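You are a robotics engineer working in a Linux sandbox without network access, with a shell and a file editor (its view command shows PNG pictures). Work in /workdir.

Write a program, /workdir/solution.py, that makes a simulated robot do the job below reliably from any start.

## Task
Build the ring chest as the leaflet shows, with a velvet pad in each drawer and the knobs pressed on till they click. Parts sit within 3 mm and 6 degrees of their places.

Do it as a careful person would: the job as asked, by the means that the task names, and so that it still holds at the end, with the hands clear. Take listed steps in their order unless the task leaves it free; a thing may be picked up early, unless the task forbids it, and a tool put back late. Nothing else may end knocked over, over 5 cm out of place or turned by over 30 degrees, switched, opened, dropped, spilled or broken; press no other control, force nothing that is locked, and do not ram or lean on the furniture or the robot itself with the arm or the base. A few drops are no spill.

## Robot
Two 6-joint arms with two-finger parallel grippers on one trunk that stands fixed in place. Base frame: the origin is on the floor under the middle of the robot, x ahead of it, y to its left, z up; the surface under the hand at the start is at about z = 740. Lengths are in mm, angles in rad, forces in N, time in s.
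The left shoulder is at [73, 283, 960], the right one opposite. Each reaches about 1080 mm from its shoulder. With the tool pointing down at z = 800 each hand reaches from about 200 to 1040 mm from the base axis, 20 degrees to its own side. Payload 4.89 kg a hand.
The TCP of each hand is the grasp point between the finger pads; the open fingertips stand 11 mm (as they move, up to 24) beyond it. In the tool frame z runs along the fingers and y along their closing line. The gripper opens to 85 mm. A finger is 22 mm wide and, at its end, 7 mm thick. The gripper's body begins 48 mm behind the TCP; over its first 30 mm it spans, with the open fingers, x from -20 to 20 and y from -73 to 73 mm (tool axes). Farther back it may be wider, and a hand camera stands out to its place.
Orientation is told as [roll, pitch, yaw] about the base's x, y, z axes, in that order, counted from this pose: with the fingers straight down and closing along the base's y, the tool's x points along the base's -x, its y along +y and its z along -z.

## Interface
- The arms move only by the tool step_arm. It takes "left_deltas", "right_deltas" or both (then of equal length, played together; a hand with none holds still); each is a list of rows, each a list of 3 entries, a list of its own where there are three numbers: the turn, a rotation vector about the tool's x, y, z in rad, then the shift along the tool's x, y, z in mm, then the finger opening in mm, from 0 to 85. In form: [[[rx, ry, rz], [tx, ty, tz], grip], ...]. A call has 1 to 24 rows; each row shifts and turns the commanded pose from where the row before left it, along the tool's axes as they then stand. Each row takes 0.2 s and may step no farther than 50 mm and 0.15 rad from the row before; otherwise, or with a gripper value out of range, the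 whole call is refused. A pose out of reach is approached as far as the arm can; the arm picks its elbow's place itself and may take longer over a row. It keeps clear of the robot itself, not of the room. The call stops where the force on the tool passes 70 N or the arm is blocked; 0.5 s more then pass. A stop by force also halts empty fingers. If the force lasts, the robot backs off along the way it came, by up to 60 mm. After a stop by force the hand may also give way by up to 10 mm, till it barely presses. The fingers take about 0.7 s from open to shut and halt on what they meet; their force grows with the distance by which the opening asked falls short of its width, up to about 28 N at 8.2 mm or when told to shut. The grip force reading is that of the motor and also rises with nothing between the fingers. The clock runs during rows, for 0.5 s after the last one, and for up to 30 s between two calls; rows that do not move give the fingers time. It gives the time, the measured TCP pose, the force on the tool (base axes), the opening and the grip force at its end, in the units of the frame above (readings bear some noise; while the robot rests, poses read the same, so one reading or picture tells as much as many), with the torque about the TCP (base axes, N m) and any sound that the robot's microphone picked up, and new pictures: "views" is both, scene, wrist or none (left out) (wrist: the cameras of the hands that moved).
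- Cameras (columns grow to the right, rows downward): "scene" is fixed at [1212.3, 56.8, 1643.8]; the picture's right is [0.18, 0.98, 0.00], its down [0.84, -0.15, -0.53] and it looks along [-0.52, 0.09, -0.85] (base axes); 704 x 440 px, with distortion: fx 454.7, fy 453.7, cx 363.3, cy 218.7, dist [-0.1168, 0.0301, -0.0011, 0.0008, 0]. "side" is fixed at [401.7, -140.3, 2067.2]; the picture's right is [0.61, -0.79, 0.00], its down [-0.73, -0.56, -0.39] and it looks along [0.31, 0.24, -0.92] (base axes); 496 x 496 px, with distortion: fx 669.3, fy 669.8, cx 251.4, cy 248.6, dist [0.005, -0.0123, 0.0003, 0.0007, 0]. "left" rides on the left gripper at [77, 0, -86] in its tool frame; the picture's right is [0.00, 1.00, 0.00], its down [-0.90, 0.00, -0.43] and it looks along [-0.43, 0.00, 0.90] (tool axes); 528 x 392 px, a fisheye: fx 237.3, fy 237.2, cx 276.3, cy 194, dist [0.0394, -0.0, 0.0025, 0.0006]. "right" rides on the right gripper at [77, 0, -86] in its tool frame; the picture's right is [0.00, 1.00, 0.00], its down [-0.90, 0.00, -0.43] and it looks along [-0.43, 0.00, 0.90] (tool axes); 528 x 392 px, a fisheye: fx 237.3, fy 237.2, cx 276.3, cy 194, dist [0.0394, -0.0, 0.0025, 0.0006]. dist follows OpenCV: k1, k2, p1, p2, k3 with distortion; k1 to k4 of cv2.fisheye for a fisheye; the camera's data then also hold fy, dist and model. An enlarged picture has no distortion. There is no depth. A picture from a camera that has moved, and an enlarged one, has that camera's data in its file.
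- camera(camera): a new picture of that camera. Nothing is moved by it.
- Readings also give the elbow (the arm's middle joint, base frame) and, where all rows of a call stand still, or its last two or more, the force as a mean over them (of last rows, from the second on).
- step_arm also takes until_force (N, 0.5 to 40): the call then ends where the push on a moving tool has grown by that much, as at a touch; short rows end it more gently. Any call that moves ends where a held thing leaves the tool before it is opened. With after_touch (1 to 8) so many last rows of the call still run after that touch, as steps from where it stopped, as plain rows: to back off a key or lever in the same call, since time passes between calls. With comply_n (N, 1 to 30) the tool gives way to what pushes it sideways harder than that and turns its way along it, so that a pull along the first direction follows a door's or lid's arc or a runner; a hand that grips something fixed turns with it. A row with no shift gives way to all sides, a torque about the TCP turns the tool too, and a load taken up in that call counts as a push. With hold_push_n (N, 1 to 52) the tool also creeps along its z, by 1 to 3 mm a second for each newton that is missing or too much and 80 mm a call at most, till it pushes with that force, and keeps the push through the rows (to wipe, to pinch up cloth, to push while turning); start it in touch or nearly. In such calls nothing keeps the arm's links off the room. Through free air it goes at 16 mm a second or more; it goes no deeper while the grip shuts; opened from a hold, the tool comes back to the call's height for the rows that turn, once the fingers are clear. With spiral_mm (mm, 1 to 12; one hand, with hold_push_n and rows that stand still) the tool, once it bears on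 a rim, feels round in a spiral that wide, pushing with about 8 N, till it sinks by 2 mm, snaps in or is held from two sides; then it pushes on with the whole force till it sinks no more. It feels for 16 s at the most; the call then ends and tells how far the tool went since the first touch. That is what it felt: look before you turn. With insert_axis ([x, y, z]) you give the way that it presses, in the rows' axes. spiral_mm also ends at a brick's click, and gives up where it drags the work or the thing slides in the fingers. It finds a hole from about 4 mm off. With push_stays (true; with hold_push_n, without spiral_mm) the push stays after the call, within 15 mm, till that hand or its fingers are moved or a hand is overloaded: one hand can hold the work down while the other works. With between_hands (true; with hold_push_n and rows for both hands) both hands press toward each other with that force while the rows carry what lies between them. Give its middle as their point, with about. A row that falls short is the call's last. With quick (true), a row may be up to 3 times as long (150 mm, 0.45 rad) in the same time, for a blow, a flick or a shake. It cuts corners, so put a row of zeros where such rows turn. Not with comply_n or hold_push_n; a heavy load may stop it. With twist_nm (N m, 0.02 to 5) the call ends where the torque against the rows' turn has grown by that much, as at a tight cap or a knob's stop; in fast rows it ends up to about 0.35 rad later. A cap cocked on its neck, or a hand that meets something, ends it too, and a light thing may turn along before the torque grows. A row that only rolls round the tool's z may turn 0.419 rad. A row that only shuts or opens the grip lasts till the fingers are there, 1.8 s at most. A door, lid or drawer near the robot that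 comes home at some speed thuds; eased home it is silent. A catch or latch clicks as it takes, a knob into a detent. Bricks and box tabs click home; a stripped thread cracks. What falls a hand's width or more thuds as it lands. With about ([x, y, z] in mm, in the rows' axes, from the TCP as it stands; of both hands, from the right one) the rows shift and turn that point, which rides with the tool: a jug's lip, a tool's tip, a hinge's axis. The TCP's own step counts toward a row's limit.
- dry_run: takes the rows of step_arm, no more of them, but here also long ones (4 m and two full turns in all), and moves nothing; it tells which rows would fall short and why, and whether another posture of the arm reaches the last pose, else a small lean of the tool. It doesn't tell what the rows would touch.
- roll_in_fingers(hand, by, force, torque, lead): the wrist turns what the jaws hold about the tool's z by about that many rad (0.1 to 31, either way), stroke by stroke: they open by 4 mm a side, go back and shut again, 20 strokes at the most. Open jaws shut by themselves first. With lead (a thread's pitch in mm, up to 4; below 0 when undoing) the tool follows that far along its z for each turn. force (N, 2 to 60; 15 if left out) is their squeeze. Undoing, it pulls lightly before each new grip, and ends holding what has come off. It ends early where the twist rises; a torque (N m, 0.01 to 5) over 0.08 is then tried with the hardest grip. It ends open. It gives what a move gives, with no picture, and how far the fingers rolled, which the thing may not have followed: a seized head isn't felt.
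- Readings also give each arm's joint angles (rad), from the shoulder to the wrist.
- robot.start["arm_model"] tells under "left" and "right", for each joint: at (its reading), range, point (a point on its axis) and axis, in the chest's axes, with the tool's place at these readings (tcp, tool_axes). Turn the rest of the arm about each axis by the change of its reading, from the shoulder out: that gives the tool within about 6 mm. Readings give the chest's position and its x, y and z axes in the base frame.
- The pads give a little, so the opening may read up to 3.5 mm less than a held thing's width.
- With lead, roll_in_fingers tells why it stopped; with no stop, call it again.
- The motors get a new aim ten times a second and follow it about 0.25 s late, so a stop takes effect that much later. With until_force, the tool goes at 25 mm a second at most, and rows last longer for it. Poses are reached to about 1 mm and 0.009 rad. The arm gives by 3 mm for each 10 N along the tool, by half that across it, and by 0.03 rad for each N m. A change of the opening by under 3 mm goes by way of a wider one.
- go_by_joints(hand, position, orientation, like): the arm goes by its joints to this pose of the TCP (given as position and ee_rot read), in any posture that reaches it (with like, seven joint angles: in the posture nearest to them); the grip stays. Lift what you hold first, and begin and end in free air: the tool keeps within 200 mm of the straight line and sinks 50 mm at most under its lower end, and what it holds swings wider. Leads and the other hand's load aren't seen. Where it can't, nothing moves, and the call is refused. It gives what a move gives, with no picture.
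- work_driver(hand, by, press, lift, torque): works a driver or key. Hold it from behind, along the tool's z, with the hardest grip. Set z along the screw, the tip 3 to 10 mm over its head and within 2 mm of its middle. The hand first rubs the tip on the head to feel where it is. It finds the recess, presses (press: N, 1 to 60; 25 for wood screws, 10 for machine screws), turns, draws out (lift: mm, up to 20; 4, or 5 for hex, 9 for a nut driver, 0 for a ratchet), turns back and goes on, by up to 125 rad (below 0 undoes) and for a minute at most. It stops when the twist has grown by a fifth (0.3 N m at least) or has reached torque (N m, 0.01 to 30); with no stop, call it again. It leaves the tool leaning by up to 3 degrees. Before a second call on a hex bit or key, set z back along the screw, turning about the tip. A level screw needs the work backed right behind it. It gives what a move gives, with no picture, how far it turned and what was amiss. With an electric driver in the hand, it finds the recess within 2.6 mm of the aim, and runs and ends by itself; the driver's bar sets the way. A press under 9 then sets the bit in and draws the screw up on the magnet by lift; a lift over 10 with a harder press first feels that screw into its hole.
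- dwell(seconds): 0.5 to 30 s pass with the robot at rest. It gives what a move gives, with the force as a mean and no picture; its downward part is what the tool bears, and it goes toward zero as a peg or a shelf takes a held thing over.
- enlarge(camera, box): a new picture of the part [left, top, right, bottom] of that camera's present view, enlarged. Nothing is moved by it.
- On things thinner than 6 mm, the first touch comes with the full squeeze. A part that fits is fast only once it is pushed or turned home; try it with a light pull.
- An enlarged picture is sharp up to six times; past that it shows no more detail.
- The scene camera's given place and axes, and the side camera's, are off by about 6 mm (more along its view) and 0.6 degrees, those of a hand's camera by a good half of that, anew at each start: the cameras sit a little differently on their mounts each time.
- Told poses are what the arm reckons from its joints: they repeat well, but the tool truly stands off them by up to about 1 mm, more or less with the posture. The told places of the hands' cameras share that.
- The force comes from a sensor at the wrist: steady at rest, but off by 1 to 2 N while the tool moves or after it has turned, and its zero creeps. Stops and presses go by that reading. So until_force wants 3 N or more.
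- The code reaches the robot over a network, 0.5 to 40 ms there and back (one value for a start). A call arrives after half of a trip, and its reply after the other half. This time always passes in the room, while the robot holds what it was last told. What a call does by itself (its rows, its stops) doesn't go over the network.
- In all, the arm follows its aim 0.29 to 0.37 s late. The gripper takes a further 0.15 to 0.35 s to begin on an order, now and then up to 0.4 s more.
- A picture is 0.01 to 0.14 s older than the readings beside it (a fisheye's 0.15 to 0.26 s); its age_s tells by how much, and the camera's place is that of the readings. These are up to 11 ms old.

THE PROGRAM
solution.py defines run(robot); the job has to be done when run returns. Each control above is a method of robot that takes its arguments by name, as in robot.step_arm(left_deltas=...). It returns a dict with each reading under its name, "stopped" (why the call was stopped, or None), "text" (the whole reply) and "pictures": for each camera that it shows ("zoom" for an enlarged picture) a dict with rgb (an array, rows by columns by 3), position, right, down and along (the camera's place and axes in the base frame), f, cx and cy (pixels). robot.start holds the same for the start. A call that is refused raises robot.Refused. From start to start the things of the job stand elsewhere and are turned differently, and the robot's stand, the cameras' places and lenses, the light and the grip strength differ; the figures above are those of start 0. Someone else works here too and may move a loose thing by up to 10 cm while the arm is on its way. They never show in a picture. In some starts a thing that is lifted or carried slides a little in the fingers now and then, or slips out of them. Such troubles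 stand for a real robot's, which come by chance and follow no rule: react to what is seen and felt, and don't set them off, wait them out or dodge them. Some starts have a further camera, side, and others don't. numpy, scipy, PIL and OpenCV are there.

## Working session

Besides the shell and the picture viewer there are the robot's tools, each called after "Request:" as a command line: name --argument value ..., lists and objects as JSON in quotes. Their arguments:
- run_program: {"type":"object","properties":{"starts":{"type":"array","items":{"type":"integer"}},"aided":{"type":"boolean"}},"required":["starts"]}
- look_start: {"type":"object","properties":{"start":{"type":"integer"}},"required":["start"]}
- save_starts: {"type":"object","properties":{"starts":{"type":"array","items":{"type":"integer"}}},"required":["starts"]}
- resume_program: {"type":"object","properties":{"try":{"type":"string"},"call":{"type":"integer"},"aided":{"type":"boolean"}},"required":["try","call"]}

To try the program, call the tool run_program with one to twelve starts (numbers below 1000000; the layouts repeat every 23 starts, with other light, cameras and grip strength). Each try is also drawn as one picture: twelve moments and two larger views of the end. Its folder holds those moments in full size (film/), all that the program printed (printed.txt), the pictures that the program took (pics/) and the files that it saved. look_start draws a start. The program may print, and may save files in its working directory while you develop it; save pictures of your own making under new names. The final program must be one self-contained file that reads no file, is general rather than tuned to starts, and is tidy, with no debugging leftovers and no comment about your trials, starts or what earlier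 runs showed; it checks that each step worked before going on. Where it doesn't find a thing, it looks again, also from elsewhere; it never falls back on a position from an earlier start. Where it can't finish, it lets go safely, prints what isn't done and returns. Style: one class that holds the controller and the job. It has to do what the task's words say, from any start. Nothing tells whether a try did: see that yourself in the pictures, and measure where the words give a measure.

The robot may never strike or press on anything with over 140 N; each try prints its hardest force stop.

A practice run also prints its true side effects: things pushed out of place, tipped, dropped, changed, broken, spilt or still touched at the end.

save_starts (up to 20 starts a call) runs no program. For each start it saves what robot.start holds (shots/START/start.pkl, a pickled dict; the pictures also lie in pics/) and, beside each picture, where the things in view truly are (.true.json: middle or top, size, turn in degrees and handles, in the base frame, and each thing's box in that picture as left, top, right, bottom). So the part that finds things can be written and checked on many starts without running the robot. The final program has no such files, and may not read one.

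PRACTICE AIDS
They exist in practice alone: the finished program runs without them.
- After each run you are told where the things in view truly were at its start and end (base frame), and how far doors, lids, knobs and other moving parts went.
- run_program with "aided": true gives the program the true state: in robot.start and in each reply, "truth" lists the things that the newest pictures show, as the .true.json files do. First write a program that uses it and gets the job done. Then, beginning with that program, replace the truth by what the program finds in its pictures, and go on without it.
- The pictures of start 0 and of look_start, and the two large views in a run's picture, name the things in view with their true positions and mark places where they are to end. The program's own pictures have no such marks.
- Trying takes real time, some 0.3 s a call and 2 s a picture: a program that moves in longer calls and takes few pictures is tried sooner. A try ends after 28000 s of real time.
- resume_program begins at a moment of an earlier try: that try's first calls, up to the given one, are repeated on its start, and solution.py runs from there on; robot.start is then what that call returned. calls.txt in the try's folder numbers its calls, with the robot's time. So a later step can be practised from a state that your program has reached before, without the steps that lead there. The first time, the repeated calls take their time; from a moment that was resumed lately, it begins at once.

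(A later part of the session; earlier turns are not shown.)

```bash
cd /workdir; sed -n 520,1060p src/main.py
```

```text
            return False
        for slot in case @ np.array(list(SLOTS.values())):
            if not self.is_clear(self.worker, slot @ WORK, 58, margin,
                                 skip=["case"], stretch=800 - margin):
                return False
        return (self.is_clear(self.worker, case @ FRONT_VIEW[None], 85, skip=["case"])
                and self.hold_pose() is not None)

    def arrange_case(self):
        self.make_way(self.is_workable, ["case"])

    def case_sites(self):
        """Yields sites where both hands can work at the case, first those that block no part."""
        def within_reach():
            return sum(any(self.takers(name, DRAWER_GRIPS if name in SLOTS else None))
                       for name in self.parts if name != "case")

        case, spots = self.parts["case"], self.spots(20)
        headings = SIDES[self.worker] * np.arange(-75, 16, 15)
        sites = frame(spots[:, :1], spots[:, 1:], case[2, 3], headings).reshape(-1, 4, 4)
        awkward = np.tile(abs(abs(headings) - 30), len(spots))
        cost = norm(sites[:, :2, 3] - case[:2, 3], axis=1) + awkward
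        most, worse = self.supposing("case", AWAY, within_reach), []
        for site in sites[np.argsort(cost)]:
            if self.supposing("case", site, lambda: self.is_workable(15)):
                if all(self.supposing("case", near, within_reach) == most
                       for near in NEARBY @ site):
                    yield site
                else:
                    worse.append(site)
        yield from worse

    def look_at_front(self):
        self.leave_case()
        self.park(OTHER[self.worker])
        case = self.parts["case"]
        self.travel(self.worker, case @ FRONT_VIEW, 85)
        view = self.look(self.worker, self.bulk("case"), case @ block(-85, 0, -30, 30, 6, 36)[None])
        self.locate("case", view, UPRIGHT)
        return view

    # ------------------------------------------------------------------ handling

    @staticmethod
    def kind(name):
        return "drawer" if name in SLOTS else name.split()[0]

    def part(self, name):
        if name not in self.parts:
            raise RuntimeError(f"the {name} part isn't to be seen")
        return self.parts[name]

    def loose(self, kind, pose):
        """The loose parts of a kind, the nearest to this pose first."""
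        names = [name for name in self.parts if self.kind(name) == kind]
        if not names:
            raise RuntimeError(f"no loose {kind} is to be seen")
        return sorted(names, key=lambda name: norm(self.parts[name][:3, 3] - pose[:3, 3]))

    def width(self, name, grip):
        return WIDTHS[self.kind(name)][int(abs(grip[1, 1]) > 0.7)]

    def can_take(self, hand, name, pose, grip):
        grasp = pose @ grip
        poses = np.concatenate([grasp @ frame(z=[0, 20, 45, HOVER]), frame(z=[15]) @ grasp])
        return self.is_clear(hand, poses, self.width(name, grip) + 11, skip=[name])

    def takers(self, name, grips=None, suits=lambda hand, grip: True):
        """Yields each hand, pose of the part and grip by which it can be taken."""
        kind, pose = self.kind(name), self.part(name)
        poses = pose @ frame(heading=SYMMETRY[kind] if abs(pose[2, 2]) > 0.5 else [0])
        if grips is None and self.has_fallen(name):
            grips = [grip_from(*way[:2]) for way in self.rightings(name)]
        for grip, hand in itertools.product(grips or GRIPS[kind], SIDES):
            if suits(hand, grip):
                strain = self.arm(hand, poses @ grip)[0]
                for turned in poses[np.argsort(strain)[:(strain < 1).sum()]]:
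                    if self.can_take(hand, name, turned, grip):
                        yield hand, turned, grip

    def rightings(self, name):
        return [way for way in RIGHTING if abs(way[0][2, 2] - self.parts[name][2, 2]) < 0.5]

    def has_fallen(self, name):
        return self.parts[name][2, 2] < 0.5

    def fetch(self, names, grips, suits):
        """Picks up one of these parts in a way that suits, making that possible first."""
        def ways(*wishes):
            return ((name, *way) for name in names for way in self.takers(name, *wishes))

        for _ in range(3):
            self.make_way(lambda: any(ways()))
            self.make_way(lambda: any(ways(grips, suits)), names)
            name, hand, pose, grip = next(ways(grips, suits))
            if self.pick(hand, name, pose, grip):
                return hand
        raise RuntimeError(f"the {name} can't be taken as it lies")

    def supposing(self, name, pose, question):
        """Answers the question as if the part stood at this pose."""
        real, self.parts[name] = self.parts[name], pose
        answer = question()
        self.parts[name] = real
        return answer

    def make_way(self, is_good, names=()):
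        """Moves parts until is_good() holds: one of these, or one that is in the way."""
        for _ in range(7):
            if is_good():
                return
            blockers = [name for name in list(self.parts)
                        if name not in names and self.supposing(name, AWAY, is_good)]
            if not any(self.shift(name, is_good)
                       for name in sorted([*names, *blockers], key=lambda name: name == "case")):
                break
        raise RuntimeError("there is no room for the next move")

    def shift(self, name, is_good):
        """Moves the part to the nearest place where is_good() holds. Tells whether it tried."""
        if self.has_fallen(name):
            return self.right_knob(name)
        ways = {}
        for hand, pose, grip in self.takers(name):
            ways.setdefault((hand, grip.tobytes()), (hand, pose, grip))
        ways = list(ways.values())
        if not ways:
            return False
        for spot in self.case_sites() if name == "case" else self.resting_places(name, ways[0][1]):
            way = next((way for way in ways if self.can_take(way[0], name, spot, way[2])), None)
            if way and all(self.supposing(name, near, is_good) for near in NEARBY @ spot):
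                hand, pose, grip = way
                if self.pick(hand, name, pose, grip):
                    self.put_down(hand, spot)
                    self.park(OTHER[self.worker])
                return True
        return False

    def right_knob(self, name):
        """Brings a fallen knob a step nearer to standing. Tells whether it tried."""
        for rest, tips, next_rest, next_tips in self.rightings(name):
            leave = grip_from(next_rest, next_tips)
            onward = grip_from(*RIGHTING[0][:2]) if next_rest is LYING else leave
            for hand, pose, grip in self.takers(name, [grip_from(rest, tips)]):
                for spot in self.resting_places(name, pose):
                    if all(self.can_take(hand, name, spot @ next_rest, each)
                           for each in (leave, onward)):
                        if self.pick(hand, name, pose, grip):
                            self.held[hand] = name, inv(leave)
                            self.put_down(hand, spot @ next_rest)
                            self.park(OTHER[self.worker])
                        return True
        return False

    def resting_places(self, name, pose):
        """Yields upright poses on the free table, the nearest to this pose first."""
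        spots, others = self.spots(30), self.others(name)
        if "case" in self.parts:
            others = np.concatenate([others, self.parts["case"] @ FORECOURT[None]])
        for x, y in spots[np.argsort(norm(spots - pose[:2, 3], axis=1))]:
            for turn in (0, 45, -45, 90, -90, 135, -135, 180):
                spot = frame(x, y, self.level[self.worker], heading_of(pose) + turn)
                if gaps(spot @ BULK[self.kind(name)], others).min() >= 20:
                    yield spot

    def pick(self, hand, name, pose, grip):
        """Takes the part and lifts it a little, unless a close look shows it can't be taken so."""
        width = self.width(name, grip)
        self.park(OTHER[hand])
        self.parts[name] = pose
        self.travel(hand, pose @ grip @ frame(z=HOVER), width + 11)
        if self.kind(name) == "knob":
            found = self.locate_knob(name, self.look(hand, swell(self.bulk(name), 8)))
        else:
            found = self.locate(name, self.look(hand, self.bulk(name)))
        strain = self.arm(hand, frame(z=[0, 15]) @ found @ grip)[0].max()
        if strain > 1 or norm(turn_of(inv(pose) @ found)) > 0.35:
            return False
        self.move(hand, [found @ grip @ frame(z=25)], rest=0)
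        if self.move(hand, [found @ grip], pace=5, until_force=8)["stopped"]:
            self.move(hand, [found @ grip @ frame(z=HOVER)])
            raise RuntimeError(f"the fingers met something on their way to the {name}")
        self.grip(hand, width - SQUEEZE[self.kind(name)])
        if not self.feels(hand, width):
            self.grip(hand, width + 11)
            self.move(hand, [self.aim[hand] @ frame(z=HOVER)])
            raise RuntimeError(f"the fingers didn't close on the {name}")
        self.held[hand], self.origin[hand] = (name, inv(grip)), found
        del self.parts[name]
        self.insist(self.move(hand, [frame(z=8) @ self.aim[hand]], pace=4))
        return True

    def feels(self, hand, width):
        """Whether the fingers have halted on something of this width."""
        least = max(width - 3.5, self.opening[hand] + 1.5)
        return least < self.gape(hand) < width + 2

    def put_down(self, hand, pose):
        name = self.held[hand][0]
        self.travel(hand, self.carrying(hand, frame(z=8) @ pose))
        self.move(hand, [self.carrying(hand, frame(z=-1) @ pose)], pace=2, until_force=4)
        self.release(hand, self.width(*self.held[hand]) + 11)
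        self.parts[name] = pose
        self.move(hand, [self.aim[hand] @ frame(z=HOVER)])

    def release(self, hand, opening):
        del self.held[hand]
        self.grip(hand, opening)

    def carrying(self, hand, pose):
        """The hand's pose that brings what it holds to this pose."""
        return pose @ inv(self.held[hand][1])

    def check_held(self, hand, view=None):
        """Measures how the part really sits in the fingers. Gives how far it has slid."""
        view = view or self.look(hand, self.load(hand))
        name, seat = self.held[hand]
        kind, before = self.kind(name), view["pose"] @ seat
        if kind == "knob":
            guesses, freedom, reach = before @ frame([0, -3, 3, -6, 6]), PINCHED, 3
        else:
            guesses, freedom, reach = frame(z=[0, -5]) @ before, IN_HAND, 7
        pose, match = self.fit(kind, guesses, view, freedom, reach, pivot=view["pose"])
        if match < 0.4:
            raise RuntimeError(f"the {name} isn't seen in the fingers")
        self.held[hand] = name, inv(view["pose"]) @ pose
        return norm(apply(pose, SOLIDS[kind][0]) - apply(before, SOLIDS[kind][0]), axis=1).max()

    def withdraw(self):
        """Sets down whatever is held and takes both hands away."""
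        self.leave_case()
        for hand in sorted(SIDES, key=lambda hand: (hand in self.held, hand == self.worker)):
            try:
                if hand in self.held:
                    self.put_down(hand, self.origin[hand])
                self.park(hand)
            except (RuntimeError, self.robot.Refused) as trouble:
                print("Trouble:", trouble)
                self.escape(hand)

    def escape(self, hand):
        """Lowers a load till it rests, lets it go, and draws the hand back along its fingers."""
        if hand in self.held:
            fall = underside(self.load(hand)).min() - self.level[hand]
            with contextlib.suppress(RuntimeError):
                self.move(hand, [frame(z=-fall - 2) @ self.aim[hand]], pace=4, until_force=4)
                self.release(hand, self.width(*self.held[hand]) + 11)
        back = self.aim[hand] @ frame(z=50)
        high = frame(z=max(950 - back[2, 3], 0)) @ back
        self.move(hand, [back, high, frame(650 - high[0, 3]) @ high], pace=5, until_force=10)
        self.aim[hand] = self.pose(hand)

    # ------------------------------------------------------------------ moving

    def pose(self, hand):
        pose = np.eye(4)
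        pose[:3, :3] = Rotation.from_euler("xyz", self.reading[hand + "_ee_rot"]).as_matrix()
        pose[:3, 3] = self.reading[hand + "_position"]
        return pose

    def gape(self, hand):
        return self.reading[hand + "_gripper_width"]

    def bearing(self, hand, point):
        """The heading from the arm's base to the point."""
        reach = point - self.base[hand]
        return np.degrees(np.arctan2(reach[1], reach[0]))

    def between(self, hand, start, end, pace, turn=7.0):
        """Poses on the straight way from start to end, turning the way the wrist allows."""
        ends = np.array([coordinates(start), coordinates(end)])
        azimuth = np.array([self.bearing(hand, place) for place in ends[:, :3]]) + 10 * SIDES[hand]
        ends[:, 3] = azimuth + (ends[:, 3] - azimuth + 180) % 360 - 180
        change = ends[1] - ends[0]
        count = int(max(norm(change[:3]) / pace, norm(change[3:]) / turn)) + 1
        return frame(*np.linspace(ends[0], ends[1], count + 1)[1:].T)

    def path(self, hand, corners, pace):
        """Poses from corner to corner, pace mm apart at the most."""
        legs = [self.between(hand, a, b, pace) for a, b in zip(corners, corners[1:])]
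        return np.concatenate([corners[:1], *legs])

    def move(self, hand, corners, pace=30.0, rest=2, **options):
        """Moves straight from corner to corner, by pace mm a row. Gives the last reply."""
        poses = list(self.path(hand, [self.aim[hand], *corners], pace))
        poses = poses[1:] + poses[-1:] * rest
        for first in range(0, len(poses), 24):
            chain = np.array([self.aim[hand]] + poses[first:first + 24]) @ TOOL
            rows = [[turn_of(step).tolist(), step[:3, 3].tolist(), self.opening[hand]]
                    for step in inv(chain[:-1]) @ chain[1:]]
            reply = self.robot.step_arm(**{hand + "_deltas": rows}, **options)
            self.reading.update(reply)
            start, self.aim[hand] = self.aim[hand], chain[-1] @ TOOL
            if reply["stopped"]:
                way = unit((self.aim[hand] - start)[:3, 3])
                reached = frame(*way * (way @ (self.pose(hand) - start)[:3, 3])) @ start
                self.aim[hand] = reached if "row's line" in reply["stopped"] else self.pose(hand)
                break
        if hand in self.held and not self.feels(hand, self.width(*self.held[hand])):
            raise RuntimeError(f"the {self.held.pop(hand)[0]} slipped out of the fingers")
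        return reply

    def press(self, hand, way, force, **options):
        """Lets the hand creep this way till it pushes with the force."""
        axis = way @ (self.aim[hand] @ TOOL)[:3, :3]
        self.move(hand, [], hold_push_n=force, insert_axis=axis.tolist(), **options)
        self.aim[hand] = self.pose(hand)

    def grip(self, hand, opening):
        self.opening[hand] = float(opening)
        self.move(hand, [], rest=1)

    @staticmethod
    def insist(reply):
        if reply["stopped"]:
            raise RuntimeError(f"a move was stopped: {reply['stopped']}")

    def align(self, hand, goal, back, tolerance):
        """Brings the held part to the goal, and again if it has slid in the fingers meanwhile."""
        for _ in range(4):
            self.settle(hand, goal, back, tolerance)
            if self.check_held(hand) < 0.4 + tolerance:
                return

    def settle(self, hand, goal, back, tolerance):
        """Closes in on the goal. Each try comes the same way from back, as the joints stick."""
        aim = self.carrying(hand, goal)
        corners = apply(BULK[self.kind(self.held[hand][0])][0], CUBE)
        for tries in range(9):
            lead = frame(*back) @ aim
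            swing = lead @ frame(0, 2.5, 0, 0.8, 0.8, -0.8)
            self.insist(self.move(hand, [swing, swing, lead, lead, aim], pace=5, rest=4))
            pose = self.pose(hand) @ self.held[hand][1]
            aside = np.cross(apply(goal, corners) - apply(pose, corners), unit(np.array(back)))
            if norm(aside, axis=1).max() < tolerance + 0.04 * tries:
                return
            error = inv(pose) @ goal
            aim = goal @ twist(0.7 * np.r_[turn_of(error), error[:3, 3]]) @ inv(goal) @ aim

    def park(self, hand):
        home = frame(600, 540 * SIDES[hand], 1030)
        if norm(self.aim[hand][:3, 3] - home[:3, 3]) > 10:
            self.travel(hand, home, 85)

    def travel(self, hand, goal, opening=None):
        """Sets the fingers, and goes to the goal by the first way that is clear."""
        def spare(poses):
            from_ends = norm(poses[:, None, :3, 3] - [start[:3, 3], goal[:3, 3]], axis=2).min(1)
            room = self.clearance(hand, poses, self.gape(hand), travelling=True)
            return room - np.clip(from_ends / 5, 2.5, margin)

        self.come_free(hand, opening or self.gape(hand))
        if opening and opening != self.opening[hand]:
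            self.grip(hand, opening)
        start = self.aim[hand]
        for margin in (12, 4):
            for corners in self.routes(hand, start, goal, spare):
                if spare(self.path(hand, [start, *corners], 10)[1:]).min() >= 0:
                    self.follow(hand, corners)
                    return
        raise RuntimeError(f"there is no clear way for the {hand} hand")

    def come_free(self, hand, opening):
        """Lifts the hand out of a tight place, till its fingers have room to go to this opening."""
        poses = frame(z=np.arange(0, 130, 5)) @ self.aim[hand]
        room = [self.clearance(hand, poses, width, travelling=True)
                for width in (self.gape(hand), opening)]
        first = np.argmax(np.min(room, 0) >= 2.5)
        if first:
            self.insist(self.move(hand, [poses[first]], pace=5, until_force=8))

    def follow(self, hand, corners):
        """Goes along the corners. What the arm was told drifts, so that is reckoned anew."""
        goal = corners[-1]
        for way in (corners, [goal]):
            self.insist(self.move(hand, way, pace=20 if hand in self.held else 40, rest=3))
            error = inv(goal) @ self.pose(hand)
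            if norm(error[:3, 3]) < 3:
                self.aim[hand] = goal @ twist([*turn_of(error) / 4, *error[:3, 3] / 2])
                return
            self.aim[hand] = self.pose(hand)
        raise RuntimeError(f"the {hand} hand fell short of its goal")

    def routes(self, hand, start, goal, spare):
        """Yields ways as lists of corners, the best first. The hand halts at a repeated one."""
        if hand not in self.held or norm(goal[:2, 3] - start[:2, 3]) < 40:
            yield [goal]
        if hand in self.held:
            yield from self.low_route(hand, start, goal, spare)
        for rise, pull in itertools.product((20, 32, 60, 100, 150, 210, 280), (0, 70, 150)):
            height = min(start[2, 3], goal[2, 3]) + rise
            corners = []
            for pose in (start, goal):
                inward = unit(self.base[hand][:2] - pose[:2, 3])
                corners += [frame(*pull * inward, max(height - pose[2, 3], 0)) @ pose] * 2
            yield corners + [goal]
        if hand not in self.held:
            yield [*self.way_out(hand, start, spare), *self.way_out(hand, goal, spare)[::-1], goal]

    def way_out(self, hand, pose, spare):
        """Corners from this pose, by a step aside, to an upright pose high over the table."""
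        for step in itertools.product((0, -80, 80), (0, -80, 80), (60, 20, 130)):
            aside = frame(*step) @ pose
            corners = [aside, aside, frame(650, aside[1, 3], 1000, heading_of(pose))]
            if spare(self.path(hand, [pose, *corners], 10)[1:]).min() >= 0:
                return corners
        return []

    def low_route(self, hand, start, goal, spare):
        """Yields a way on which a load would not fall far, nor off the table, if there is one.

        It goes from node to node of a grid, and is turned at one of them. spare(poses) tells
        how much more room there is than is needed.
        """
        turns = np.array([start, *self.between(hand, start, goal, np.inf, 30)])
        loads = self.load(hand, turns[:, None])
        places = np.c_[loads[:, 0, :2, 3], underside(loads).min(1) - self.level[hand]]
        ends = places[[0, -1]]
        spots = np.vstack([ends[:, :2], self.spots(20, 25)])
        nodes = np.vstack([ends, [(*spot, z) for z in CARRY_HEIGHTS for spot in spots]])
        poses = frame(*np.moveaxis(nodes - places[:, None], 2, 0)) @ turns[:, None]
        room = np.array([spare(each) for each in poses])
        risk = 1 + nodes[:, 2] / 12 + 3 * (self.inland(nodes) < 70) + np.maximum(8 - room, 0) / 4
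        risk[room < 0] = np.inf
        links = KDTree(nodes).sparse_distance_matrix(KDTree(nodes), 46, output_type="coo_matrix")
        for _ in range(40):
            stops = self.cheapest(links, risk)
            if not stops:
                return
            hops = [(a, b) for a, b in zip(stops, stops[1:])
                    if spare(self.between(hand, poses[a], poses[b], 10)).min() < 0]
            if not hops:
                yield [poses[stop] for stop in stops]
                return
            for hop in hops:
                risk[min(hop, key=lambda stop: (stop[1] < len(ends), room[stop]))] = np.inf

    @staticmethod
    def cheapest(links, risk):
        """The safest way from node 0 in the first turn to node 1 in the last, as (turn, node)s."""
        cost, trees = 50 * risk.max(0), []
        for end, rate in enumerate(risk[[0, -1]]):
            graph = links.copy()
            graph.data = (links.data + 1) * (rate[links.row] + rate[links.col]) / 2
            costs, tree = dijkstra(graph, indices=end, return_predecessors=True)
            cost += costs
            trees.append(tree)
        if np.isinf(cost.min()):
            return []
        stops = [(turn, cost.argmin()) for turn in range(len(risk))]
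        for tree in trees[::-1]:
            while tree[stops[-1][1]] >= 0:
                stops.append((stops[-1][0], tree[stops[-1][1]]))
            stops.reverse()
        return stops

    # ------------------------------------------------------------------ room

    def arm(self, hand, poses, stretch=806.0):
        """For each pose of the hand: the arm's strain (1 at a limit), and its links' blocks."""
        side, base, up = SIDES[hand], self.base[hand], poses[:, :3, 2]
        wrist = poses[:, :3, 3] + 242.1 * up
        reach = (wrist - base)[:, :2]
        azimuth = (np.arctan2(reach[:, 1], reach[:, 0])
                   + np.arcsin(side * 134 / np.maximum(norm(reach, axis=1), 134)))
        across = np.stack([-np.sin(azimuth), np.cos(azimuth), 0 * azimuth], 1)
        link = unit(np.cross(across, up))
        knuckle = wrist - 100 * link
        cuff = knuckle + side * 134 * across
        span = norm(cuff - base, axis=1, keepdims=True)
        along = np.minimum((425 ** 2 - 392.2 ** 2 + span ** 2) / (2 * span), 425)
        way = (cuff - base) / span
        elbow = base + along * way + np.sqrt(425 ** 2 - along ** 2) * np.cross(way, across)
        spin = np.arccos(np.clip((link * poses[:, :3, 0]).sum(1), -1, 1))
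        strain = np.max([span[:, 0] / stretch, spin / 2.85, abs((across * up).sum(1)) / 0.85], 0)
        links = []
        for a, b, side_way in ((elbow, cuff, across), (cuff, knuckle, link),
                               (knuckle, wrist, across), (wrist, wrist - 90 * up, link)):
            axis = unit(b - a)
            columns = [(b - a) / 2 + 52 * axis, 42 * side_way, 42 * np.cross(axis, side_way)]
            box = np.tile(np.eye(4), (len(poses), 1, 1))
            box[:, :3] = np.stack([*columns, (a + b) / 2], 2)
            links.append(box)
        return strain, np.stack(links, 1)

    @staticmethod
    def gripper(opening):
        """The gripper's blocks; the last is its camera."""
        half = opening / 2
        tip = -np.interp(opening, [18, 40, 58, 70, 85], [24, 22.6, 19.2, 16, 11])
        palm = max(66, half + 32)
        blocks = []
        for s in (-1, 1):
            blocks += [block(-11, 11, s * half, s * (half + 7), tip, tip + 38),
                       block(-8, 8, s * half, s * (half + 13.5), tip + 6, tip + 43),
                       block(-20, 20, s * half, s * (half + 32), tip + 45, 55)]
        return np.array(blocks + [block(-20, 20, -palm, palm, 55, 100),
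                                  block(28, 57, -18, 18, 83, 122),
                                  block(-102, -36, -15, 15, 82, 128)])

    def body(self, hand, poses, opening):
        return np.concatenate([poses[:, None] @ self.gripper(opening), self.arm(hand, poses)[1]], 1)

    def bulk(self, name):
        """The blocks of a part where it stands; the case's take in its studs and knobs."""
        blocks = [BULK[self.kind(name)]]
        if name == "case":
            blocks += [SLOTS[colour] @ BULK["drawer"][1:] for colour in self.shelved]
            blocks += [SLOTS[colour] @ KNOB_SEAT @ BULK["knob"] for colour in self.knobbed]
        return self.parts[name] @ np.concatenate(blocks)

    def load(self, hand, poses=None):
        """The blocks of what the hand holds, where it is or at these poses."""
        name, seat = self.held[hand]
        return (self.pose(hand) if poses is None else poses) @ seat @ BULK[self.kind(name)]

    def others(self, *skip):
        """The blocks of everything on the table but these parts."""
        parts = [self.bulk(name) for name in self.parts if name not in skip]
        return np.concatenate([self.leaflet, *parts])

    def clearance(self, hand, poses, opening, skip=(), stretch=806.0, travelling=False):
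        """For each pose of the hand, the room around it in mm: below 0 if it can't be there.

        Height over the table counts threefold, as that is known best. When travelling, the
        hand's load and the other arm count too.
        """
        reached = self.arm(hand, poses, stretch)[0] < 1
        room = np.full(len(poses), -1.0)
        if reached.any():
            blocks, things = self.body(hand, poses[reached], opening), self.others(*skip)
            if travelling:
                arm = swell(self.body(OTHER[hand], self.aim[OTHER[hand]][None], 30), 4)
                things = np.concatenate([things, arm])
                if hand in self.held:
                    blocks = np.concatenate([blocks, self.load(hand, poses[reached, None])], 1)
            free = gaps(blocks, things).reshape(len(blocks), -1)
            room[reached] = np.minimum(free, 3 * (underside(blocks) - self.level[hand])).min(1)
        return room

    def is_clear(self, hand, poses, opening, margin=MARGIN, **options):
```

```bash
cd /workdir; sed -n 1060,1600p src/main.py; cat dev/wrap.py; cat dev/mk.sh
```

```text
    def is_clear(self, hand, poses, opening, margin=MARGIN, **options):
        return self.clearance(hand, poses, opening, **options).min() >= margin

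    def inland(self, points):
        """How far the points lie inside the rim of the table that was seen."""
        return -(points[:, :2] @ self.table[:, :2].T + self.table[:, 2]).max(1)

    def spots(self, spacing, border=55):
        grid = lattice(500, 1050, -600, 600, spacing)[..., :2].reshape(-1, 2)
        return grid[self.inland(grid) > border]

    # ------------------------------------------------------------------ seeing

    def look(self, hand, *blocks):
        """An enlarged picture of these blocks, or a wide one of the table."""
        pose = self.pose(hand)
        box = [141, 8, 411, 291]
        if blocks:
            lens = self.robot.start["pictures"][hand]
            corners = apply(swell(np.concatenate(blocks), 7), CUBE).reshape(-1, 3)
            rays = apply(inv(pose @ self.mount[hand]), corners)
            flat = rays[:, :2] / rays[:, 2:]
            window = np.array([[x, y] for x in (flat[:, 0].min(), flat[:, 0].max())
                               for y in (flat[:, 1].min(), flat[:, 1].max())])
            angle = np.arctan(norm(window, axis=1, keepdims=True))
            pixels = unit(window) * angle * (1 + 0.04 * angle ** 2) * lens["f"]
            pixels = np.clip(pixels + [lens["cx"], lens["cy"]], 0, lens["rgb"].shape[1::-1])
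            box = [int(edge) for edge in (*np.floor(pixels.min(0)), *np.ceil(pixels.max(0)))]
        picture = self.robot.enlarge(camera=hand, box=box)["pictures"]["zoom"]
        screens = swell(pose @ self.gripper(self.gape(hand))[:-1], 1)
        smooth = cv2.GaussianBlur(np.float32(picture["rgb"] * self.gain[hand]), (0, 0), 0.8)
        return dict(picture, hand=hand, pose=pose, screens=screens, smooth=smooth)

    def camera(self, view):
        return view["pose"] @ self.mount[view["hand"]]

    def project(self, view, points):
        rays = apply(inv(self.camera(view)), np.reshape(points, (-1, 3)))
        pixels = view["f"] * rays[:, :2] / np.maximum(rays[:, 2:], 1) + [view["cx"], view["cy"]]
        return pixels.reshape(np.shape(points)[:-1] + (2,))

    def on_table(self, view, points):
        return points + [0, 0, self.level[view["hand"]]]

    def sample(self, view, image, points, outside=0.0):
        """The image's values where these points are seen."""
        column, row = np.moveaxis(self.project(view, points).round().astype(int), -1, 0)
        inside = (column >= 0) & (column < image.shape[1]) & (row >= 0) & (row < image.shape[0])
        return np.where(inside, image[row * inside, column * inside], outside)

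    def paint(self, view, corners, value):
        outline = self.project(view, corners).clip(-1e4, 1e4).round().astype(np.int32)
        cv2.fillConvexPoly(view["open"], cv2.convexHull(outline), value)

    def cover(self, view, blocks):
        """Marks the pixels of these blocks as explained."""
        for corners in apply(blocks, CUBE):
            self.paint(view, corners, 0)

    def survey(self):
        """Finds the table, the leaflet and the loose parts, from more places if any is missing."""
        views = []
        for stands in LOOKOUTS:
            for hand in SIDES:
                self.park(OTHER[hand])
                for x, y, tilt in stands[hand]:
                    self.travel(hand, frame(x, y, 1030 if tilt else 990, tilt=tilt), 85)
                    views.append(self.look(hand))
            if self.interpret(views):
                break
        self.lined &= self.filled

    def interpret(self, views):
        """Finds the parts in these views, and tells whether all are there."""
        for view in views:
            hand = view["hand"]
            ground = lattice(680, 1000, -150, 150, 10) + [0, view["pose"][1, 3], self.level[hand]]
            self.tint[hand] = [np.nanmedian(self.sample(view, channel, ground, np.nan))
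                               for channel in cv2.split(view["smooth"])]
            self.classify(view)
        self.find_table(views)
        self.find_leaflet(views)
        self.parts = {}
        self.filled = set(self.shelved)
        missing = self.find_parts(views, "case", 1)
        for colour in SLOTS:
            if colour not in self.shelved:
                missing += self.find_parts(views, colour, 1)
        missing += self.find_parts(views, "pad", len(SLOTS) - len(self.filled))
        missing += self.find_parts(views, "knob", len(SLOTS) - len(self.knobbed))
        return not missing

    def classify(self, view):
        """Sorts the pixels by their colour against the table's."""
        shade = np.log((view["smooth"] + 4) / np.add(self.tint[view["hand"]], 4))
        red, blue = shade[..., 0] - shade[..., 1], shade[..., 2] - shade[..., 1]
        view["light"] = light = shade.mean(2)
        cream = (red - blue > 0.07) & (blue < -0.04) & (blue > -0.3) & (red < 0.16) & (light > -0.9)
        view["colours"] = colours = {
            "case": (blue > 0.18) & (blue - red > 0.25),
            "green": (red < -0.11) & (blue < 0.06),
            "cream": cv2.dilate(cv2.erode(np.uint8(cream), np.ones((3, 3))), np.ones((7, 7))) > 0,
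            "pink": (red > 0.15) & (blue > -0.07),
            "pad": (light < -0.6) & (abs(red) < 0.15) & (abs(blue - 0.05) < 0.15),
            "knob": (blue < -0.25) & (red > -0.05)}
        colours["any"] = np.any([*colours.values(), light < -0.7], 0)

    def find_table(self, views):
        grid = lattice(450, 1100, -700, 700, 10)
        bare = np.any([self.sample(view, ~view["colours"]["any"], self.on_table(view, grid))
                       for view in views[:4]], 0).astype(np.uint8)
        _, labels, sizes, _ = cv2.connectedComponentsWithStats(cv2.erode(bare, np.ones((2, 2))))
        cells = grid[labels == 1 + sizes[1:, cv2.CC_STAT_AREA].argmax()]
        hull = ConvexHull(cells[:, :2])
        self.table = hull.equations
        for view in views:
            view["open"] = np.zeros(view["light"].shape, np.uint8)
            rim = self.on_table(view, cells[hull.vertices])
            self.paint(view, np.vstack([rim, rim + [0, 0, 10]]), 1)
            self.cover(view, view["screens"][:-1])

    def find_leaflet(self, views):
        """Finds the leaflet by its foot: a long straight step from the table to white paper."""
        grid = lattice(900, 1250, -700, 700, 3)[:, ::3]
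        best = 0.3, None
        for heading in range(-30, 31):
            turned = frame(1075, 0, 0, heading) @ frame(-1075)
            step = 0
            for view in views:
                light = np.where(view["colours"]["any"], np.nan, view["light"])
                seen = self.sample(view, light, self.on_table(view, apply(turned, grid)), np.nan)
                step = np.fmax(step, np.clip((seen[3:] - seen[:-3] - 0.08) / 0.15, 0, 1))
            score = cv2.blur(step, (47, 1), borderType=cv2.BORDER_CONSTANT)
            if score.max() > best[0]:
                x, y, _ = grid[np.unravel_index(score.argmax(), score.shape)]
                best = score.max(), turned @ frame(x, y, min(self.level.values()))
        if best[1] is not None:
            self.leaflet = best[1] @ frame(tilt=-30) @ block(-5, 150, -235, 235, -10, 330)[None]
        for view in views:
            self.cover(view, self.leaflet)

    def find_parts(self, views, colour, count):
        """Finds the parts of one colour, the plainest first. Gives how many are missing."""
        kind = self.kind(colour)
        headings = {"case": range(0, 180, 6), "knob": [0]}.get(kind, range(-90, 90, 6))
        for number in range(count):
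            finds = [(*find, view) for view in views
                     for find in self.silhouettes(view, colour, frame(heading=headings))]
            score, pose, view = max(finds, key=lambda find: find[0], default=(0, None, None))
            if score < 0.45:
                return count - number
            name = f"{kind} {number}" if kind in ("pad", "knob") else colour
            self.parts[name] = self.oriented(kind, pose, view)
            if kind == "drawer":
                floor = apply(self.parts[name], lattice(-25, 26, -10, 11, 5) + [0, 0, 20])
                if self.sample(view, view["colours"]["pad"], floor).mean() > 0.5:
                    self.filled.add(colour)
            for view in views:
                self.cover(view, swell(self.bulk(name), 8 if kind == "knob" else 4))
        return 0

    def silhouettes(self, view, colour, rests):
        """Yields, for each patch of the colour, the best score and pose of the part's silhouette.

        The rests are the poses to try, for a part at the origin.
        """
        solids = SOLIDS[self.kind(colour)]
        middle = np.vstack(solids).mean(0)
        own = view["colours"][colour] & (view["open"] > 0)
        covered, mixed = view["colours"]["any"], colour == "case" or colour in SLOTS
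        evidence = np.where(own | (covered & mixed), 1, covered - 1.0) * view["open"]
        evidence, own = np.pad(np.float32(evidence), 300), np.pad(np.uint8(own), 300)
        within = cv2.morphologyEx(own, cv2.MORPH_CLOSE, np.ones((75, 75))) & (evidence > 0)
        _, _, patches, centres = cv2.connectedComponentsWithStats(within if mixed else own)
        for (left, top, width, height, area), centre in zip(patches[1:], centres[1:]):
            best = 0, None
            for rest in rests:
                heart = apply(rest, middle[None])[0]
                place = self.ground(view, centre - 300, heart[2])
                pose = frame(*(place - heart)) @ rest
                outlines = [self.project(view, apply(pose, corners)) + 300 for corners in solids]
                corner = np.vstack(outlines).min(0).astype(int) - 5
                size = np.vstack(outlines).max(0).astype(int) + 6 - corner
                if size.max() > 500 or not 0.1 < area / (size - 10).prod() < 3:
                    break
                shape = np.zeros(size[::-1], np.float32)
                for outline in outlines:
                    outline = outline - 0.7 * unit(outline - centre) - corner
                    cv2.fillConvexPoly(shape, cv2.convexHull(np.int32(outline * 16)), 1, shift=4)
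                low = np.maximum(np.minimum(corner, [left, top]) - size // 4, 0)
                high = np.maximum(corner + size, [left + width, top + height]) + size // 4
                region = evidence[low[1]:high[1], low[0]:high[0]]
                _, total, _, at = cv2.minMaxLoc(cv2.matchTemplate(region, shape, cv2.TM_CCORR))
                x, y = low + at
                rim = cv2.dilate(shape, np.ones((11, 11))) > cv2.dilate(shape, np.ones((5, 5)))
                window = own[y:y + size[1], x:x + size[0]]
                score = total / shape.sum() - 0.6 * window[rim].mean()
                score *= min(window[shape > 0].mean() / 0.2, 1)
                if score > best[0]:
                    moved = self.ground(view, centre - 300 + low + at - corner, heart[2])
                    best = score, frame(*(moved - place)) @ pose
            yield best

    def ground(self, view, pixel, height):
        """The point seen at this pixel, if it is so high over the table."""
        camera = self.camera(view)
        ray = camera[:3, :3] @ [pixel[0] - view["cx"], pixel[1] - view["cy"], view["f"]]
        return camera[:3, 3] + ray * (self.level[view["hand"]] + height - camera[2, 3]) / ray[2]

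    def oriented(self, kind, pose, view):
        """Refines a rough find. The case's front is where the longer line of its label is."""
        if kind == "case":
            letters = lattice(-4, 5, 14, 24, 1).reshape(-1, 3)
            letters = np.vstack([letters, letters * [1, -1, 1]]) + [0, 0, LID_TOP]
            poses = pose @ frame(heading=[0, 90, 180, 270])
            poses = np.array([self.fit(kind, each, view, ON_TABLE, 5)[0] for each in poses])
            front, back = (self.sample(view, view["light"], apply(poses, letters + [x, 0, 0]))
                           for x in (-10.5, 6))
            return poses[(front - back).mean(1).argmax()]
        return self.fit(kind, pose, view, UNTURNED if kind == "knob" else ON_TABLE, 4)[0]

    def calibrate(self):
        """Finds how each camera really sits, and the table's height, from views round one part."""
        for hand in sorted(set(SIDES) - self.calibrated):
            self.park(OTHER[hand])
            name, stands = self.sample_part(hand)
            views = []
            for stand in stands:
                self.travel(hand, stand, 85)
                views.append(self.look(hand, swell(self.bulk(name), 8)))
            self.solve_mount(hand, name, views)
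            self.calibrated.add(hand)
            if len(self.calibrated) == len(SIDES):
                self.survey()

    def sample_part(self, hand):
        """A near part with plain edges, another at each try, and four stands to see it from."""
        choices = []
        for name in self.parts:
            if self.kind(name) in ("pad", "drawer"):
                middle = self.parts[name][:3, 3] + [0, 0, 12]
                stands = frame(*middle, self.bearing(hand, middle)) @ ORBIT
                clear = np.nonzero(self.clearance(hand, stands, 85) >= 15)[0][:4]
                cost = norm(middle - self.base[hand]) + 100 * clear.sum() + 200 * (name == "cream")
                if len(clear) == 4:
                    choices.append((cost, name, stands[clear]))
        if not choices:
            raise RuntimeError(f"the {hand} hand has no part to look at")
        self.sampled[hand] += 1
        return sorted(choices)[(self.sampled[hand] - 1) % len(choices)][1:]

    def solve_mount(self, hand, name, views):
        """Fits the part to each view, and the camera's seat to those fits, ever more finely."""
        def rays(mount, parts):
            points = apply(inv(poses @ mount) @ parts, corners)
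            return points[..., :2] / points[..., 2:]

        def misfit(values):
            errors = 180 * (rays(told @ twist(values[:6]), frame(*values[6:])) - seen)
            return np.r_[errors.ravel(), 0.07 * len(corners) ** 0.5 * values[:6] / MOUNTING]

        kind, told, level = self.kind(name), self.mount[hand], self.level[hand]
        poses, corners = np.array([view["pose"] for view in views]), np.vstack(SOLIDS[kind])[::3]
        values = np.r_[np.zeros(6), coordinates(self.parts[name])[:4]]
        for reach in (14, 5, 2):
            parts, matches = zip(*(self.fit(kind, frame(*values[6:]), view, LOOSE, reach,
                                            self.screens(name)) for view in views))
            seen = rays(self.mount[hand], np.array(parts))
            values = least_squares(misfit, values, x_scale="jac").x
            self.mount[hand], self.level[hand] = told @ twist(values[:6]), values[8]
        if min(matches) < 0.5 or misfit(values).std() > 0.3:
            self.mount[hand], self.level[hand] = told, level
            raise RuntimeError(f"the {hand} camera's views of the {name} don't agree")
< truncated lines 274-330 >
...ours"][colour], points, np.nan)
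        return np.nansum(seen) / max(np.isfinite(seen).sum(), 1)

    def locate_knob(self, name, view):
        """Measures a loose knob's pose, whether it stands, lies or is upside down."""
        self.classify(view)
        view["open"] = np.zeros(view["light"].shape, np.uint8)
        self.paint(view, apply(swell(self.bulk(name), 9), CUBE)[0], 1)
        self.cover(view, self.others(name))
        level = frame(heading=heading_of(self.parts[name]))
        rests = [level, level @ UPTURNED, *frame(heading=range(0, 360, 10)) @ LYING]
        finds = self.silhouettes(view, "knob", rests)
        score, pose = max(finds, key=lambda find: find[0], default=(0, None))
        if score < 0.7:
            raise RuntimeError(f"the {name} isn't where it was seen")
        freedom = UNTURNED if abs(pose[2, 2]) > 0.5 else ON_TABLE
        pivot = frame(*pose[:3, 3])
        self.parts[name] = self.fit("knob", pose, view, freedom, 1.5, self.screens(name), pivot)[0]
        return self.parts[name]

    @staticmethod
    def edge_model(solids):
        """Points along the edges of convex solids, with the faces that meet there."""
        rows, planes = [], []
        for number, corners in enumerate(solids):
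            hull = ConvexHull(corners)
            planes.append(np.unique(hull.equations.round(5), axis=0))
            for face, neighbours in enumerate(hull.neighbors):
                for opposite, neighbour in enumerate(neighbours):
                    normals = hull.equations[[face, neighbour], :3]
                    a, b = corners[np.delete(hull.simplices[face], opposite)]
                    if neighbour < face or normals[0] @ normals[1] > 0.9999:
                        continue
                    if len(corners) == 24 and norm(b - a) < 2.5:
                        continue
                    count = max(1, int(norm(b - a) / 1.5))
                    rows += [(a + (b - a) * (k + 0.5) / count, unit(b - a), normals, number)
                             for k in range(count)]
        return (*map(np.array, zip(*rows)), planes)

    def visible_edges(self, name, pose, view, screens):
        """The edges that a view shows of a part so placed: points, tangents, which are outline.

        The tangents of the outline all run the same way round the part.
        """
        solids = self.solids(name)
        key = np.vstack(solids).tobytes()
        if key not in self.edges:
            self.edges[key] = self.edge_model(solids)
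        points, tangents, normals, owners, faces = self.edges[key]
        eye = self.camera(view)[:3, 3]
        rays = unit(apply(inv(pose), eye[None]) - points)
        facing = (normals @ rays[:, :, None])[..., 0] > 0
        outline = facing[:, 0] != facing[:, 1]
        sharp = (normals[:, 0] * normals[:, 1]).sum(1) < 0.95
        keep = np.nonzero(outline | (sharp & facing[:, 0]))[0]
        for number, planes in enumerate(faces):
            slope = rays[keep] @ planes[:, :3].T + 1e-12
            distance = -(points[keep] @ planes[:, :3].T + planes[:, 3] - 0.05) / slope
            enter = np.where(slope < 0, distance, -np.inf).max(1)
            leave = np.where(slope > 0, distance, np.inf).min(1)
            keep = keep[(enter >= leave) | (leave < 0.3) | (owners[keep] == number)]
        placed = apply(pose, points[keep])
        screens = np.concatenate([view["screens"], np.reshape(screens, (-1, 4, 4)),
                                  pose @ self.contents(name)])
        shown = ~hidden(eye, placed, screens) & (placed[:, 2] > self.level[view["hand"]] + 1.2)
        pixels = self.project(view, placed)
        shown &= ((pixels > 4) & (pixels < np.array(view["rgb"].shape[1::-1]) - 5)).all(1)
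        keep = keep[shown]
        forward = (np.cross(rays[keep], normals[keep].sum(1)) * tangents[keep]).sum(1) > 0
        tangents = np.where(forward[:, None], tangents[keep], -tangents[keep])
        return placed[shown], tangents @ pose[:3, :3].T, outline[keep]

    def scan(self, name, pose, view, screens, pivot, reach):
        """Measures how steep the picture is across each edge, up to reach mm to each side.

        Also gives how far each edge moves across itself as the part moves about the pivot,
        which edges are outline, and the reach in pixels. A pad is dark, so whatever is light
        on the inner side of its edge counts against it.
        """
        points, tangents, outline = self.visible_edges(name, pose, view, screens)
        if outline.sum() < 12:
            raise LookupError
        camera = self.camera(view)
        rays = apply(inv(camera), points)
        reach = max(reach * view["f"] / norm(rays.mean(0)), 1.5)
        pixels = self.project(view, points)
        along = unit(self.project(view, points + 0.1 * tangents) - pixels)
        normals = along[:, ::-1] * [-1, 1]
        offsets = np.arange(-2 * int(1.5 * reach) - 4, 2 * int(1.5 * reach) + 5) / 2
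        places = pixels[:, None] + offsets[:, None] * normals[:, None]
        profile = np.mean([cv2.remap(view["smooth"], np.float32(places + shift * along[:, None]),
                                     None, cv2.INTER_LINEAR, borderMode=cv2.BORDER_REPLICATE)
                           for shift in range(-2, 3)], 0)
        steepness = norm(profile[:, 3:-1] - profile[:, 1:-3], axis=2)
        if self.kind(name) == "pad":
            inner = profile[:, :-4].mean(2)
            steepness[inner > 1.5 * np.median(inner[:, 0]) + 5] = -4
        push = np.c_[normals, -(normals * rays[:, :2]).sum(1) / rays[:, 2]]
        push = (push * view["f"] / rays[:, 2:]) @ camera[:3, :3].T @ pivot[:3, :3]
        return steepness, np.c_[np.cross(apply(inv(pivot), points), push), push], outline, reach

    def fit(self, name, guesses, view, freedom, reach, screens=(), pivot=None):
        """Fits a part's edges to a view, from up to reach mm off one of the guesses.

        The freedom is counted in the pivot's axes, or the part's own. Gives the pose and
        the share of its outline that lies on edges of the picture.
        """
        guesses, freedom = np.reshape(guesses, (-1, 4, 4)), np.array(freedom)
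        fits = []
        for guess in guesses:
            axes = guess if pivot is None else pivot
            with contextlib.suppress(LookupError):
                edges = self.scan(name, guess, view, screens, axes, reach)
                for motion in self.search(*edges, freedom):
                    for span in (0.45 * reach ** 0.5, 0.5, 0.4, 0.3, 0.3):
                        pose = axes @ twist(motion) @ inv(axes) @ guess
                        edges = self.scan(name, pose, view, screens, axes, span)
                        motion, votes, match = self.refine(*edges, freedom, motion)
                    pose = axes @ twist(motion) @ inv(axes) @ guess
                    fits.append((pose, match, votes, motion / freedom))
        most = max((len(votes) for _, _, votes, _ in fits), default=1)
        return max(fits, key=lambda fit: fit[2].sum() / most - RESTRAINT * fit[3] @ fit[3],
                   default=(guesses[0], 0.0))[:2]

    @staticmethod
    def search(steepness, slopes, outline, reach, freedom):
        """A few distinct motions that lay many edges on steps of the picture."""
        some = np.linspace(0, len(slopes) - 1, min(len(slopes), 300)).astype(int)
        response = np.clip((steepness[some] - 2) / 8, -1, 1) * (0.5 + outline[some, None])
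        slopes, middle = slopes[some], response.shape[1] // 2
        spread = np.minimum(freedom, 0.4 * reach / np.sqrt((slopes ** 2).mean(0) + 1e-9))
        dice = np.random.default_rng(0)
        best = [np.zeros(6)]
        for share in (1, 0.5, 0.25, 0.12, 0.06):
            variants = dice.choice(best, 1500) + dice.normal(size=(1500, 6)) * spread * share
            trials = np.vstack([best, variants])
            shifts = trials @ slopes.T
            blurred = gaussian_filter1d(response, max(0.2 * share * reach, 1), axis=1)
            columns = (2 * shifts + middle).round().astype(int).clip(0, 2 * middle)
            merit = blurred[np.arange(len(slopes)), columns].mean(1)
            left = np.argsort(RESTRAINT * ((trials / freedom) ** 2).sum(1) - merit)
            best = []
            while len(left) and len(best) < 12:
                best.append(trials[left[0]])
                apart = (shifts[left, ::4] - shifts[left[0], ::4]).std(1)
                left = left[apart > max(0.12 * share * reach, 1.5)]
        return [np.zeros(6), *best[:4]]

    def refine(self, steepness, slopes, outline, reach, freedom, motion):
        """Pulls the edges onto the nearest steps. Gives the motion, their votes and the match."""
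        offsets, weights = self.peaks(steepness, reach)
        prior, change = freedom ** -2.0, np.zeros(6)
        for _ in range(5):
            trust = weights / (1 + (3 * (offsets - slopes @ change) / reach) ** 2) / reach
            change = np.linalg.solve(slopes.T * trust @ slopes + np.diag(prior),
                                     slopes.T * trust @ offsets - prior * motion)
        strength = 0.6 * np.minimum(4 * weights, 1) + 0.4 * weights
        hits = strength * np.exp(-2 * (offsets / reach) ** 2)
        hits -= steepness[:, steepness.shape[1] // 2] < 0
        match = np.mean(((weights > 0.1) & (abs(offsets) < reach))[outline])
        return motion + change, (hits - 0.4) * (0.5 + outline), match

    @staticmethod
    def peaks(steepness, reach):
        """For each edge, the offset in pixels of the plainest step near it, and a weight."""
        before, peak, after = steepness[:, :-2], steepness[:, 1:-1], steepness[:, 2:]
        offsets = (np.arange(peak.shape[1]) - peak.shape[1] // 2) / 2
        nearness = np.exp(-0.5 * (offsets / (0.6 * reach)) ** 2)
        merit = peak * ((peak > before) & (peak >= after)) * nearness
        best = np.arange(len(peak)), merit.argmax(1)
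        bend = np.minimum(before[best] - 2 * peak[best] + after[best], -1e-6)
        nudge = np.clip(0.25 * (before[best] - after[best]) / bend, -0.5, 0.5)
        return offsets[best[1]] + nudge, np.clip((peak[best] - 1.5) / 15, 0, 1) * (merit[best] > 0)


def run(robot):
    ChestBuilder(robot).run()


import pickle, time, traceback, copy
np.set_printoptions(precision=2, suppress=True, linewidth=200)
class Spy:
    def __init__(s, r): s.r=r; s.start=r.start; s.Refused=r.Refused; s.n=0; s.t=0
    def __getattr__(s, k):
        f=getattr(s.r,k)
        def g(**a):
            rep=f(**a); s.n+=1; s.t=rep.get('t',s.t)
            odd=[l for l in rep['text'].split('\n') if l and not l.startswith(('t:','left_','right_','chest','1.','picture','left joints','right joints')) and 'cx and cy' not in l]
            odd=[l for l in odd if 'changed by as much as was asked' not in l]
            if odd: print(f'   #{s.n} t={s.t}',k,'STOP' if rep['stopped'] else '',' | '.join(odd)[:400])
            return rep
        return g
class Dev(ChestBuilder):
    def __init__(s, r):
        s.scores={}; s.states={}; s.moves=[]; s.skip=False; s.views=[]; s.fits=[]; s.quiet=False; super().__init__(Spy(r))
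    def say(s,*a): print(f'#{s.robot.n} t={s.robot.t}',*a)
    def look(s,*a,**k):
        v=super().look(*a,**k); v['id']=len(s.views); s.views.append({**v,'smooth':None,'rgb':cv2.imencode('.png',v['rgb'])[1]}); return v
    def interpret(s,views):
        s.quiet=True; ok=super().interpret(views); s.quiet=False
        s.say('survey',[v['id'] for v in views][::len(views)-1],' '.join(f"{n.replace(' ','')}({c[0]:.0f},{c[1]:.0f},{c[3]:.0f})" for n,p in s.parts.items() for c in [coordinates(p)]),s.filled-s.shelved or '')
        s.fits.append(dict(survey=[v['id'] for v in views],parts=dict(s.parts),mount=dict(s.mount),level=dict(s.level),filled=set(s.filled),shelved=set(s.shelved),knobbed=set(s.knobbed)))
        return ok
    def fit(s,kind,pose,view,*a,**k):
        m=dict(s.mount); out=super().fit(kind,pose,view,*a,**k); views=[view]
        if not s.quiet:
            d=inv(np.reshape(pose,(-1,4,4))[0])@out[0]; s.say(f'  fit{len(s.fits)}',kind,[v['id'] for v in views],'match %.2f'%out[1],'d',d[:3,3],np.degrees(turn_of(d)))
            s.fits.append(dict(kind=kind,pose=pose,views=[v['id'] for v in views],a=a,k=k,out=out,mount0=m,hold=s.hold,closed=set(s.closed),knobbed=set(s.knobbed),mount=dict(s.mount),level=dict(s.level)))
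        return out
    def standing_out(s,c,v):
        p=super().standing_out(c,v); s.say('  proud %.1f'%p,c); return p
    def solve_mount(s,h,n,v):
        m=s.mount[h]; super().solve_mount(h,n,v); d=inv(m)@s.mount[h]; s.say('  mount',s.mount[h][:3,3],d[:3,3],np.degrees(turn_of(d)),'level %.2f'%s.level[h])
    def take_step(s):
        s.states[s.robot.n]=copy.deepcopy({k:v for k,v in s.__dict__.items() if k not in ('robot','views','fits','states','edges','t0','moves')})
        s.say('=====',s.steps_left()[0][0],round(time.time()-s.t0)); super().take_step()
    def survey(s):
        if s.skip: s.skip=False
        else: super().survey()
    def move(s,h,c,*a,**k):
        st=s.aim[h]; rec=dict(n=s.robot.n,hand=h,start=st,corners=c,held=dict(s.held),parts=dict(s.parts),op0=s.opening[h]); s.moves.append(rec)
        r=super().move(h,c,*a,**k); rec.update(op=s.opening[h],end=s.pose(h),force=r[h+'_force'])
        if 'until_force' in k: s.say('   touch',h,'short',(inv(c[-1])@s.pose(h))[:3,3],'F',r[h+'_force'],bool(r['stopped']),r[OTHER[h]+'_force'] if s.hold else '')
        return r
    def press(s,h,way,force,**k):
        t=s.robot.t; p=s.pose(h); super().press(h,way,force,**k)
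        if 'spiral_mm' in k: s.say('   spiral',(inv(s.parts['case'])[:3,:3]@(s.pose(h)-p)[:3,3]),'%.1f s'%(s.robot.t-t),s.reading[h+'_force'],s.reading['stopped'])
    def share(s,v,c,b):
        x=super().share(v,c,b)
        if x<.93: s.say('    share',c,v['hand'],'%.2f'%x)
        return x
    def pick(s,h,n,p,g):
        s.say('pick',h,n,coordinates(p@g)); r=super().pick(h,n,p,g); s.say('    lifted, width',s.reading[h+'_gripper_width'],r); return r
    def put_down(s,h,p,*a,**k): s.say('put',h,coordinates(p)); return super().put_down(h,p,*a,**k)
    def settle(s,h,goal,back,*a,**k):
        n=s.robot.n; super().settle(h,goal,back,*a,**k); e=inv(goal)@s.pose(h)@s.held[h][1]; s.say('  settled',s.robot.n-n,e[:3,3],np.degrees(turn_of(e)))
def run(robot):
    if robot.start['t']>0:
        L=pickle.load(open('/workdir/runs/%s/log.pkl'%RESUME[0],'rb')); now=robot.start; robot.start=L['start']
        d=Dev(robot); d.__dict__.update(L['states'][RESUME[1]]); d.skip=True; d.robot.n=RESUME[1]
    else: d=Dev(robot)
    d.t0=time.time()
    try: d.run()
    except Exception: print(traceback.format_exc())
    pickle.dump(dict(views=d.views,fits=d.fits,states=d.states,moves=d.moves,start=robot.start),open('log.pkl','wb'))
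    print(' '*3000)
    print('END',len(d.lined),len(d.closed),len(d.knobbed),round(time.time()-d.t0))
cat /workdir/src/main.py /workdir/dev/wrap.py $1 > /workdir/solution.py
```

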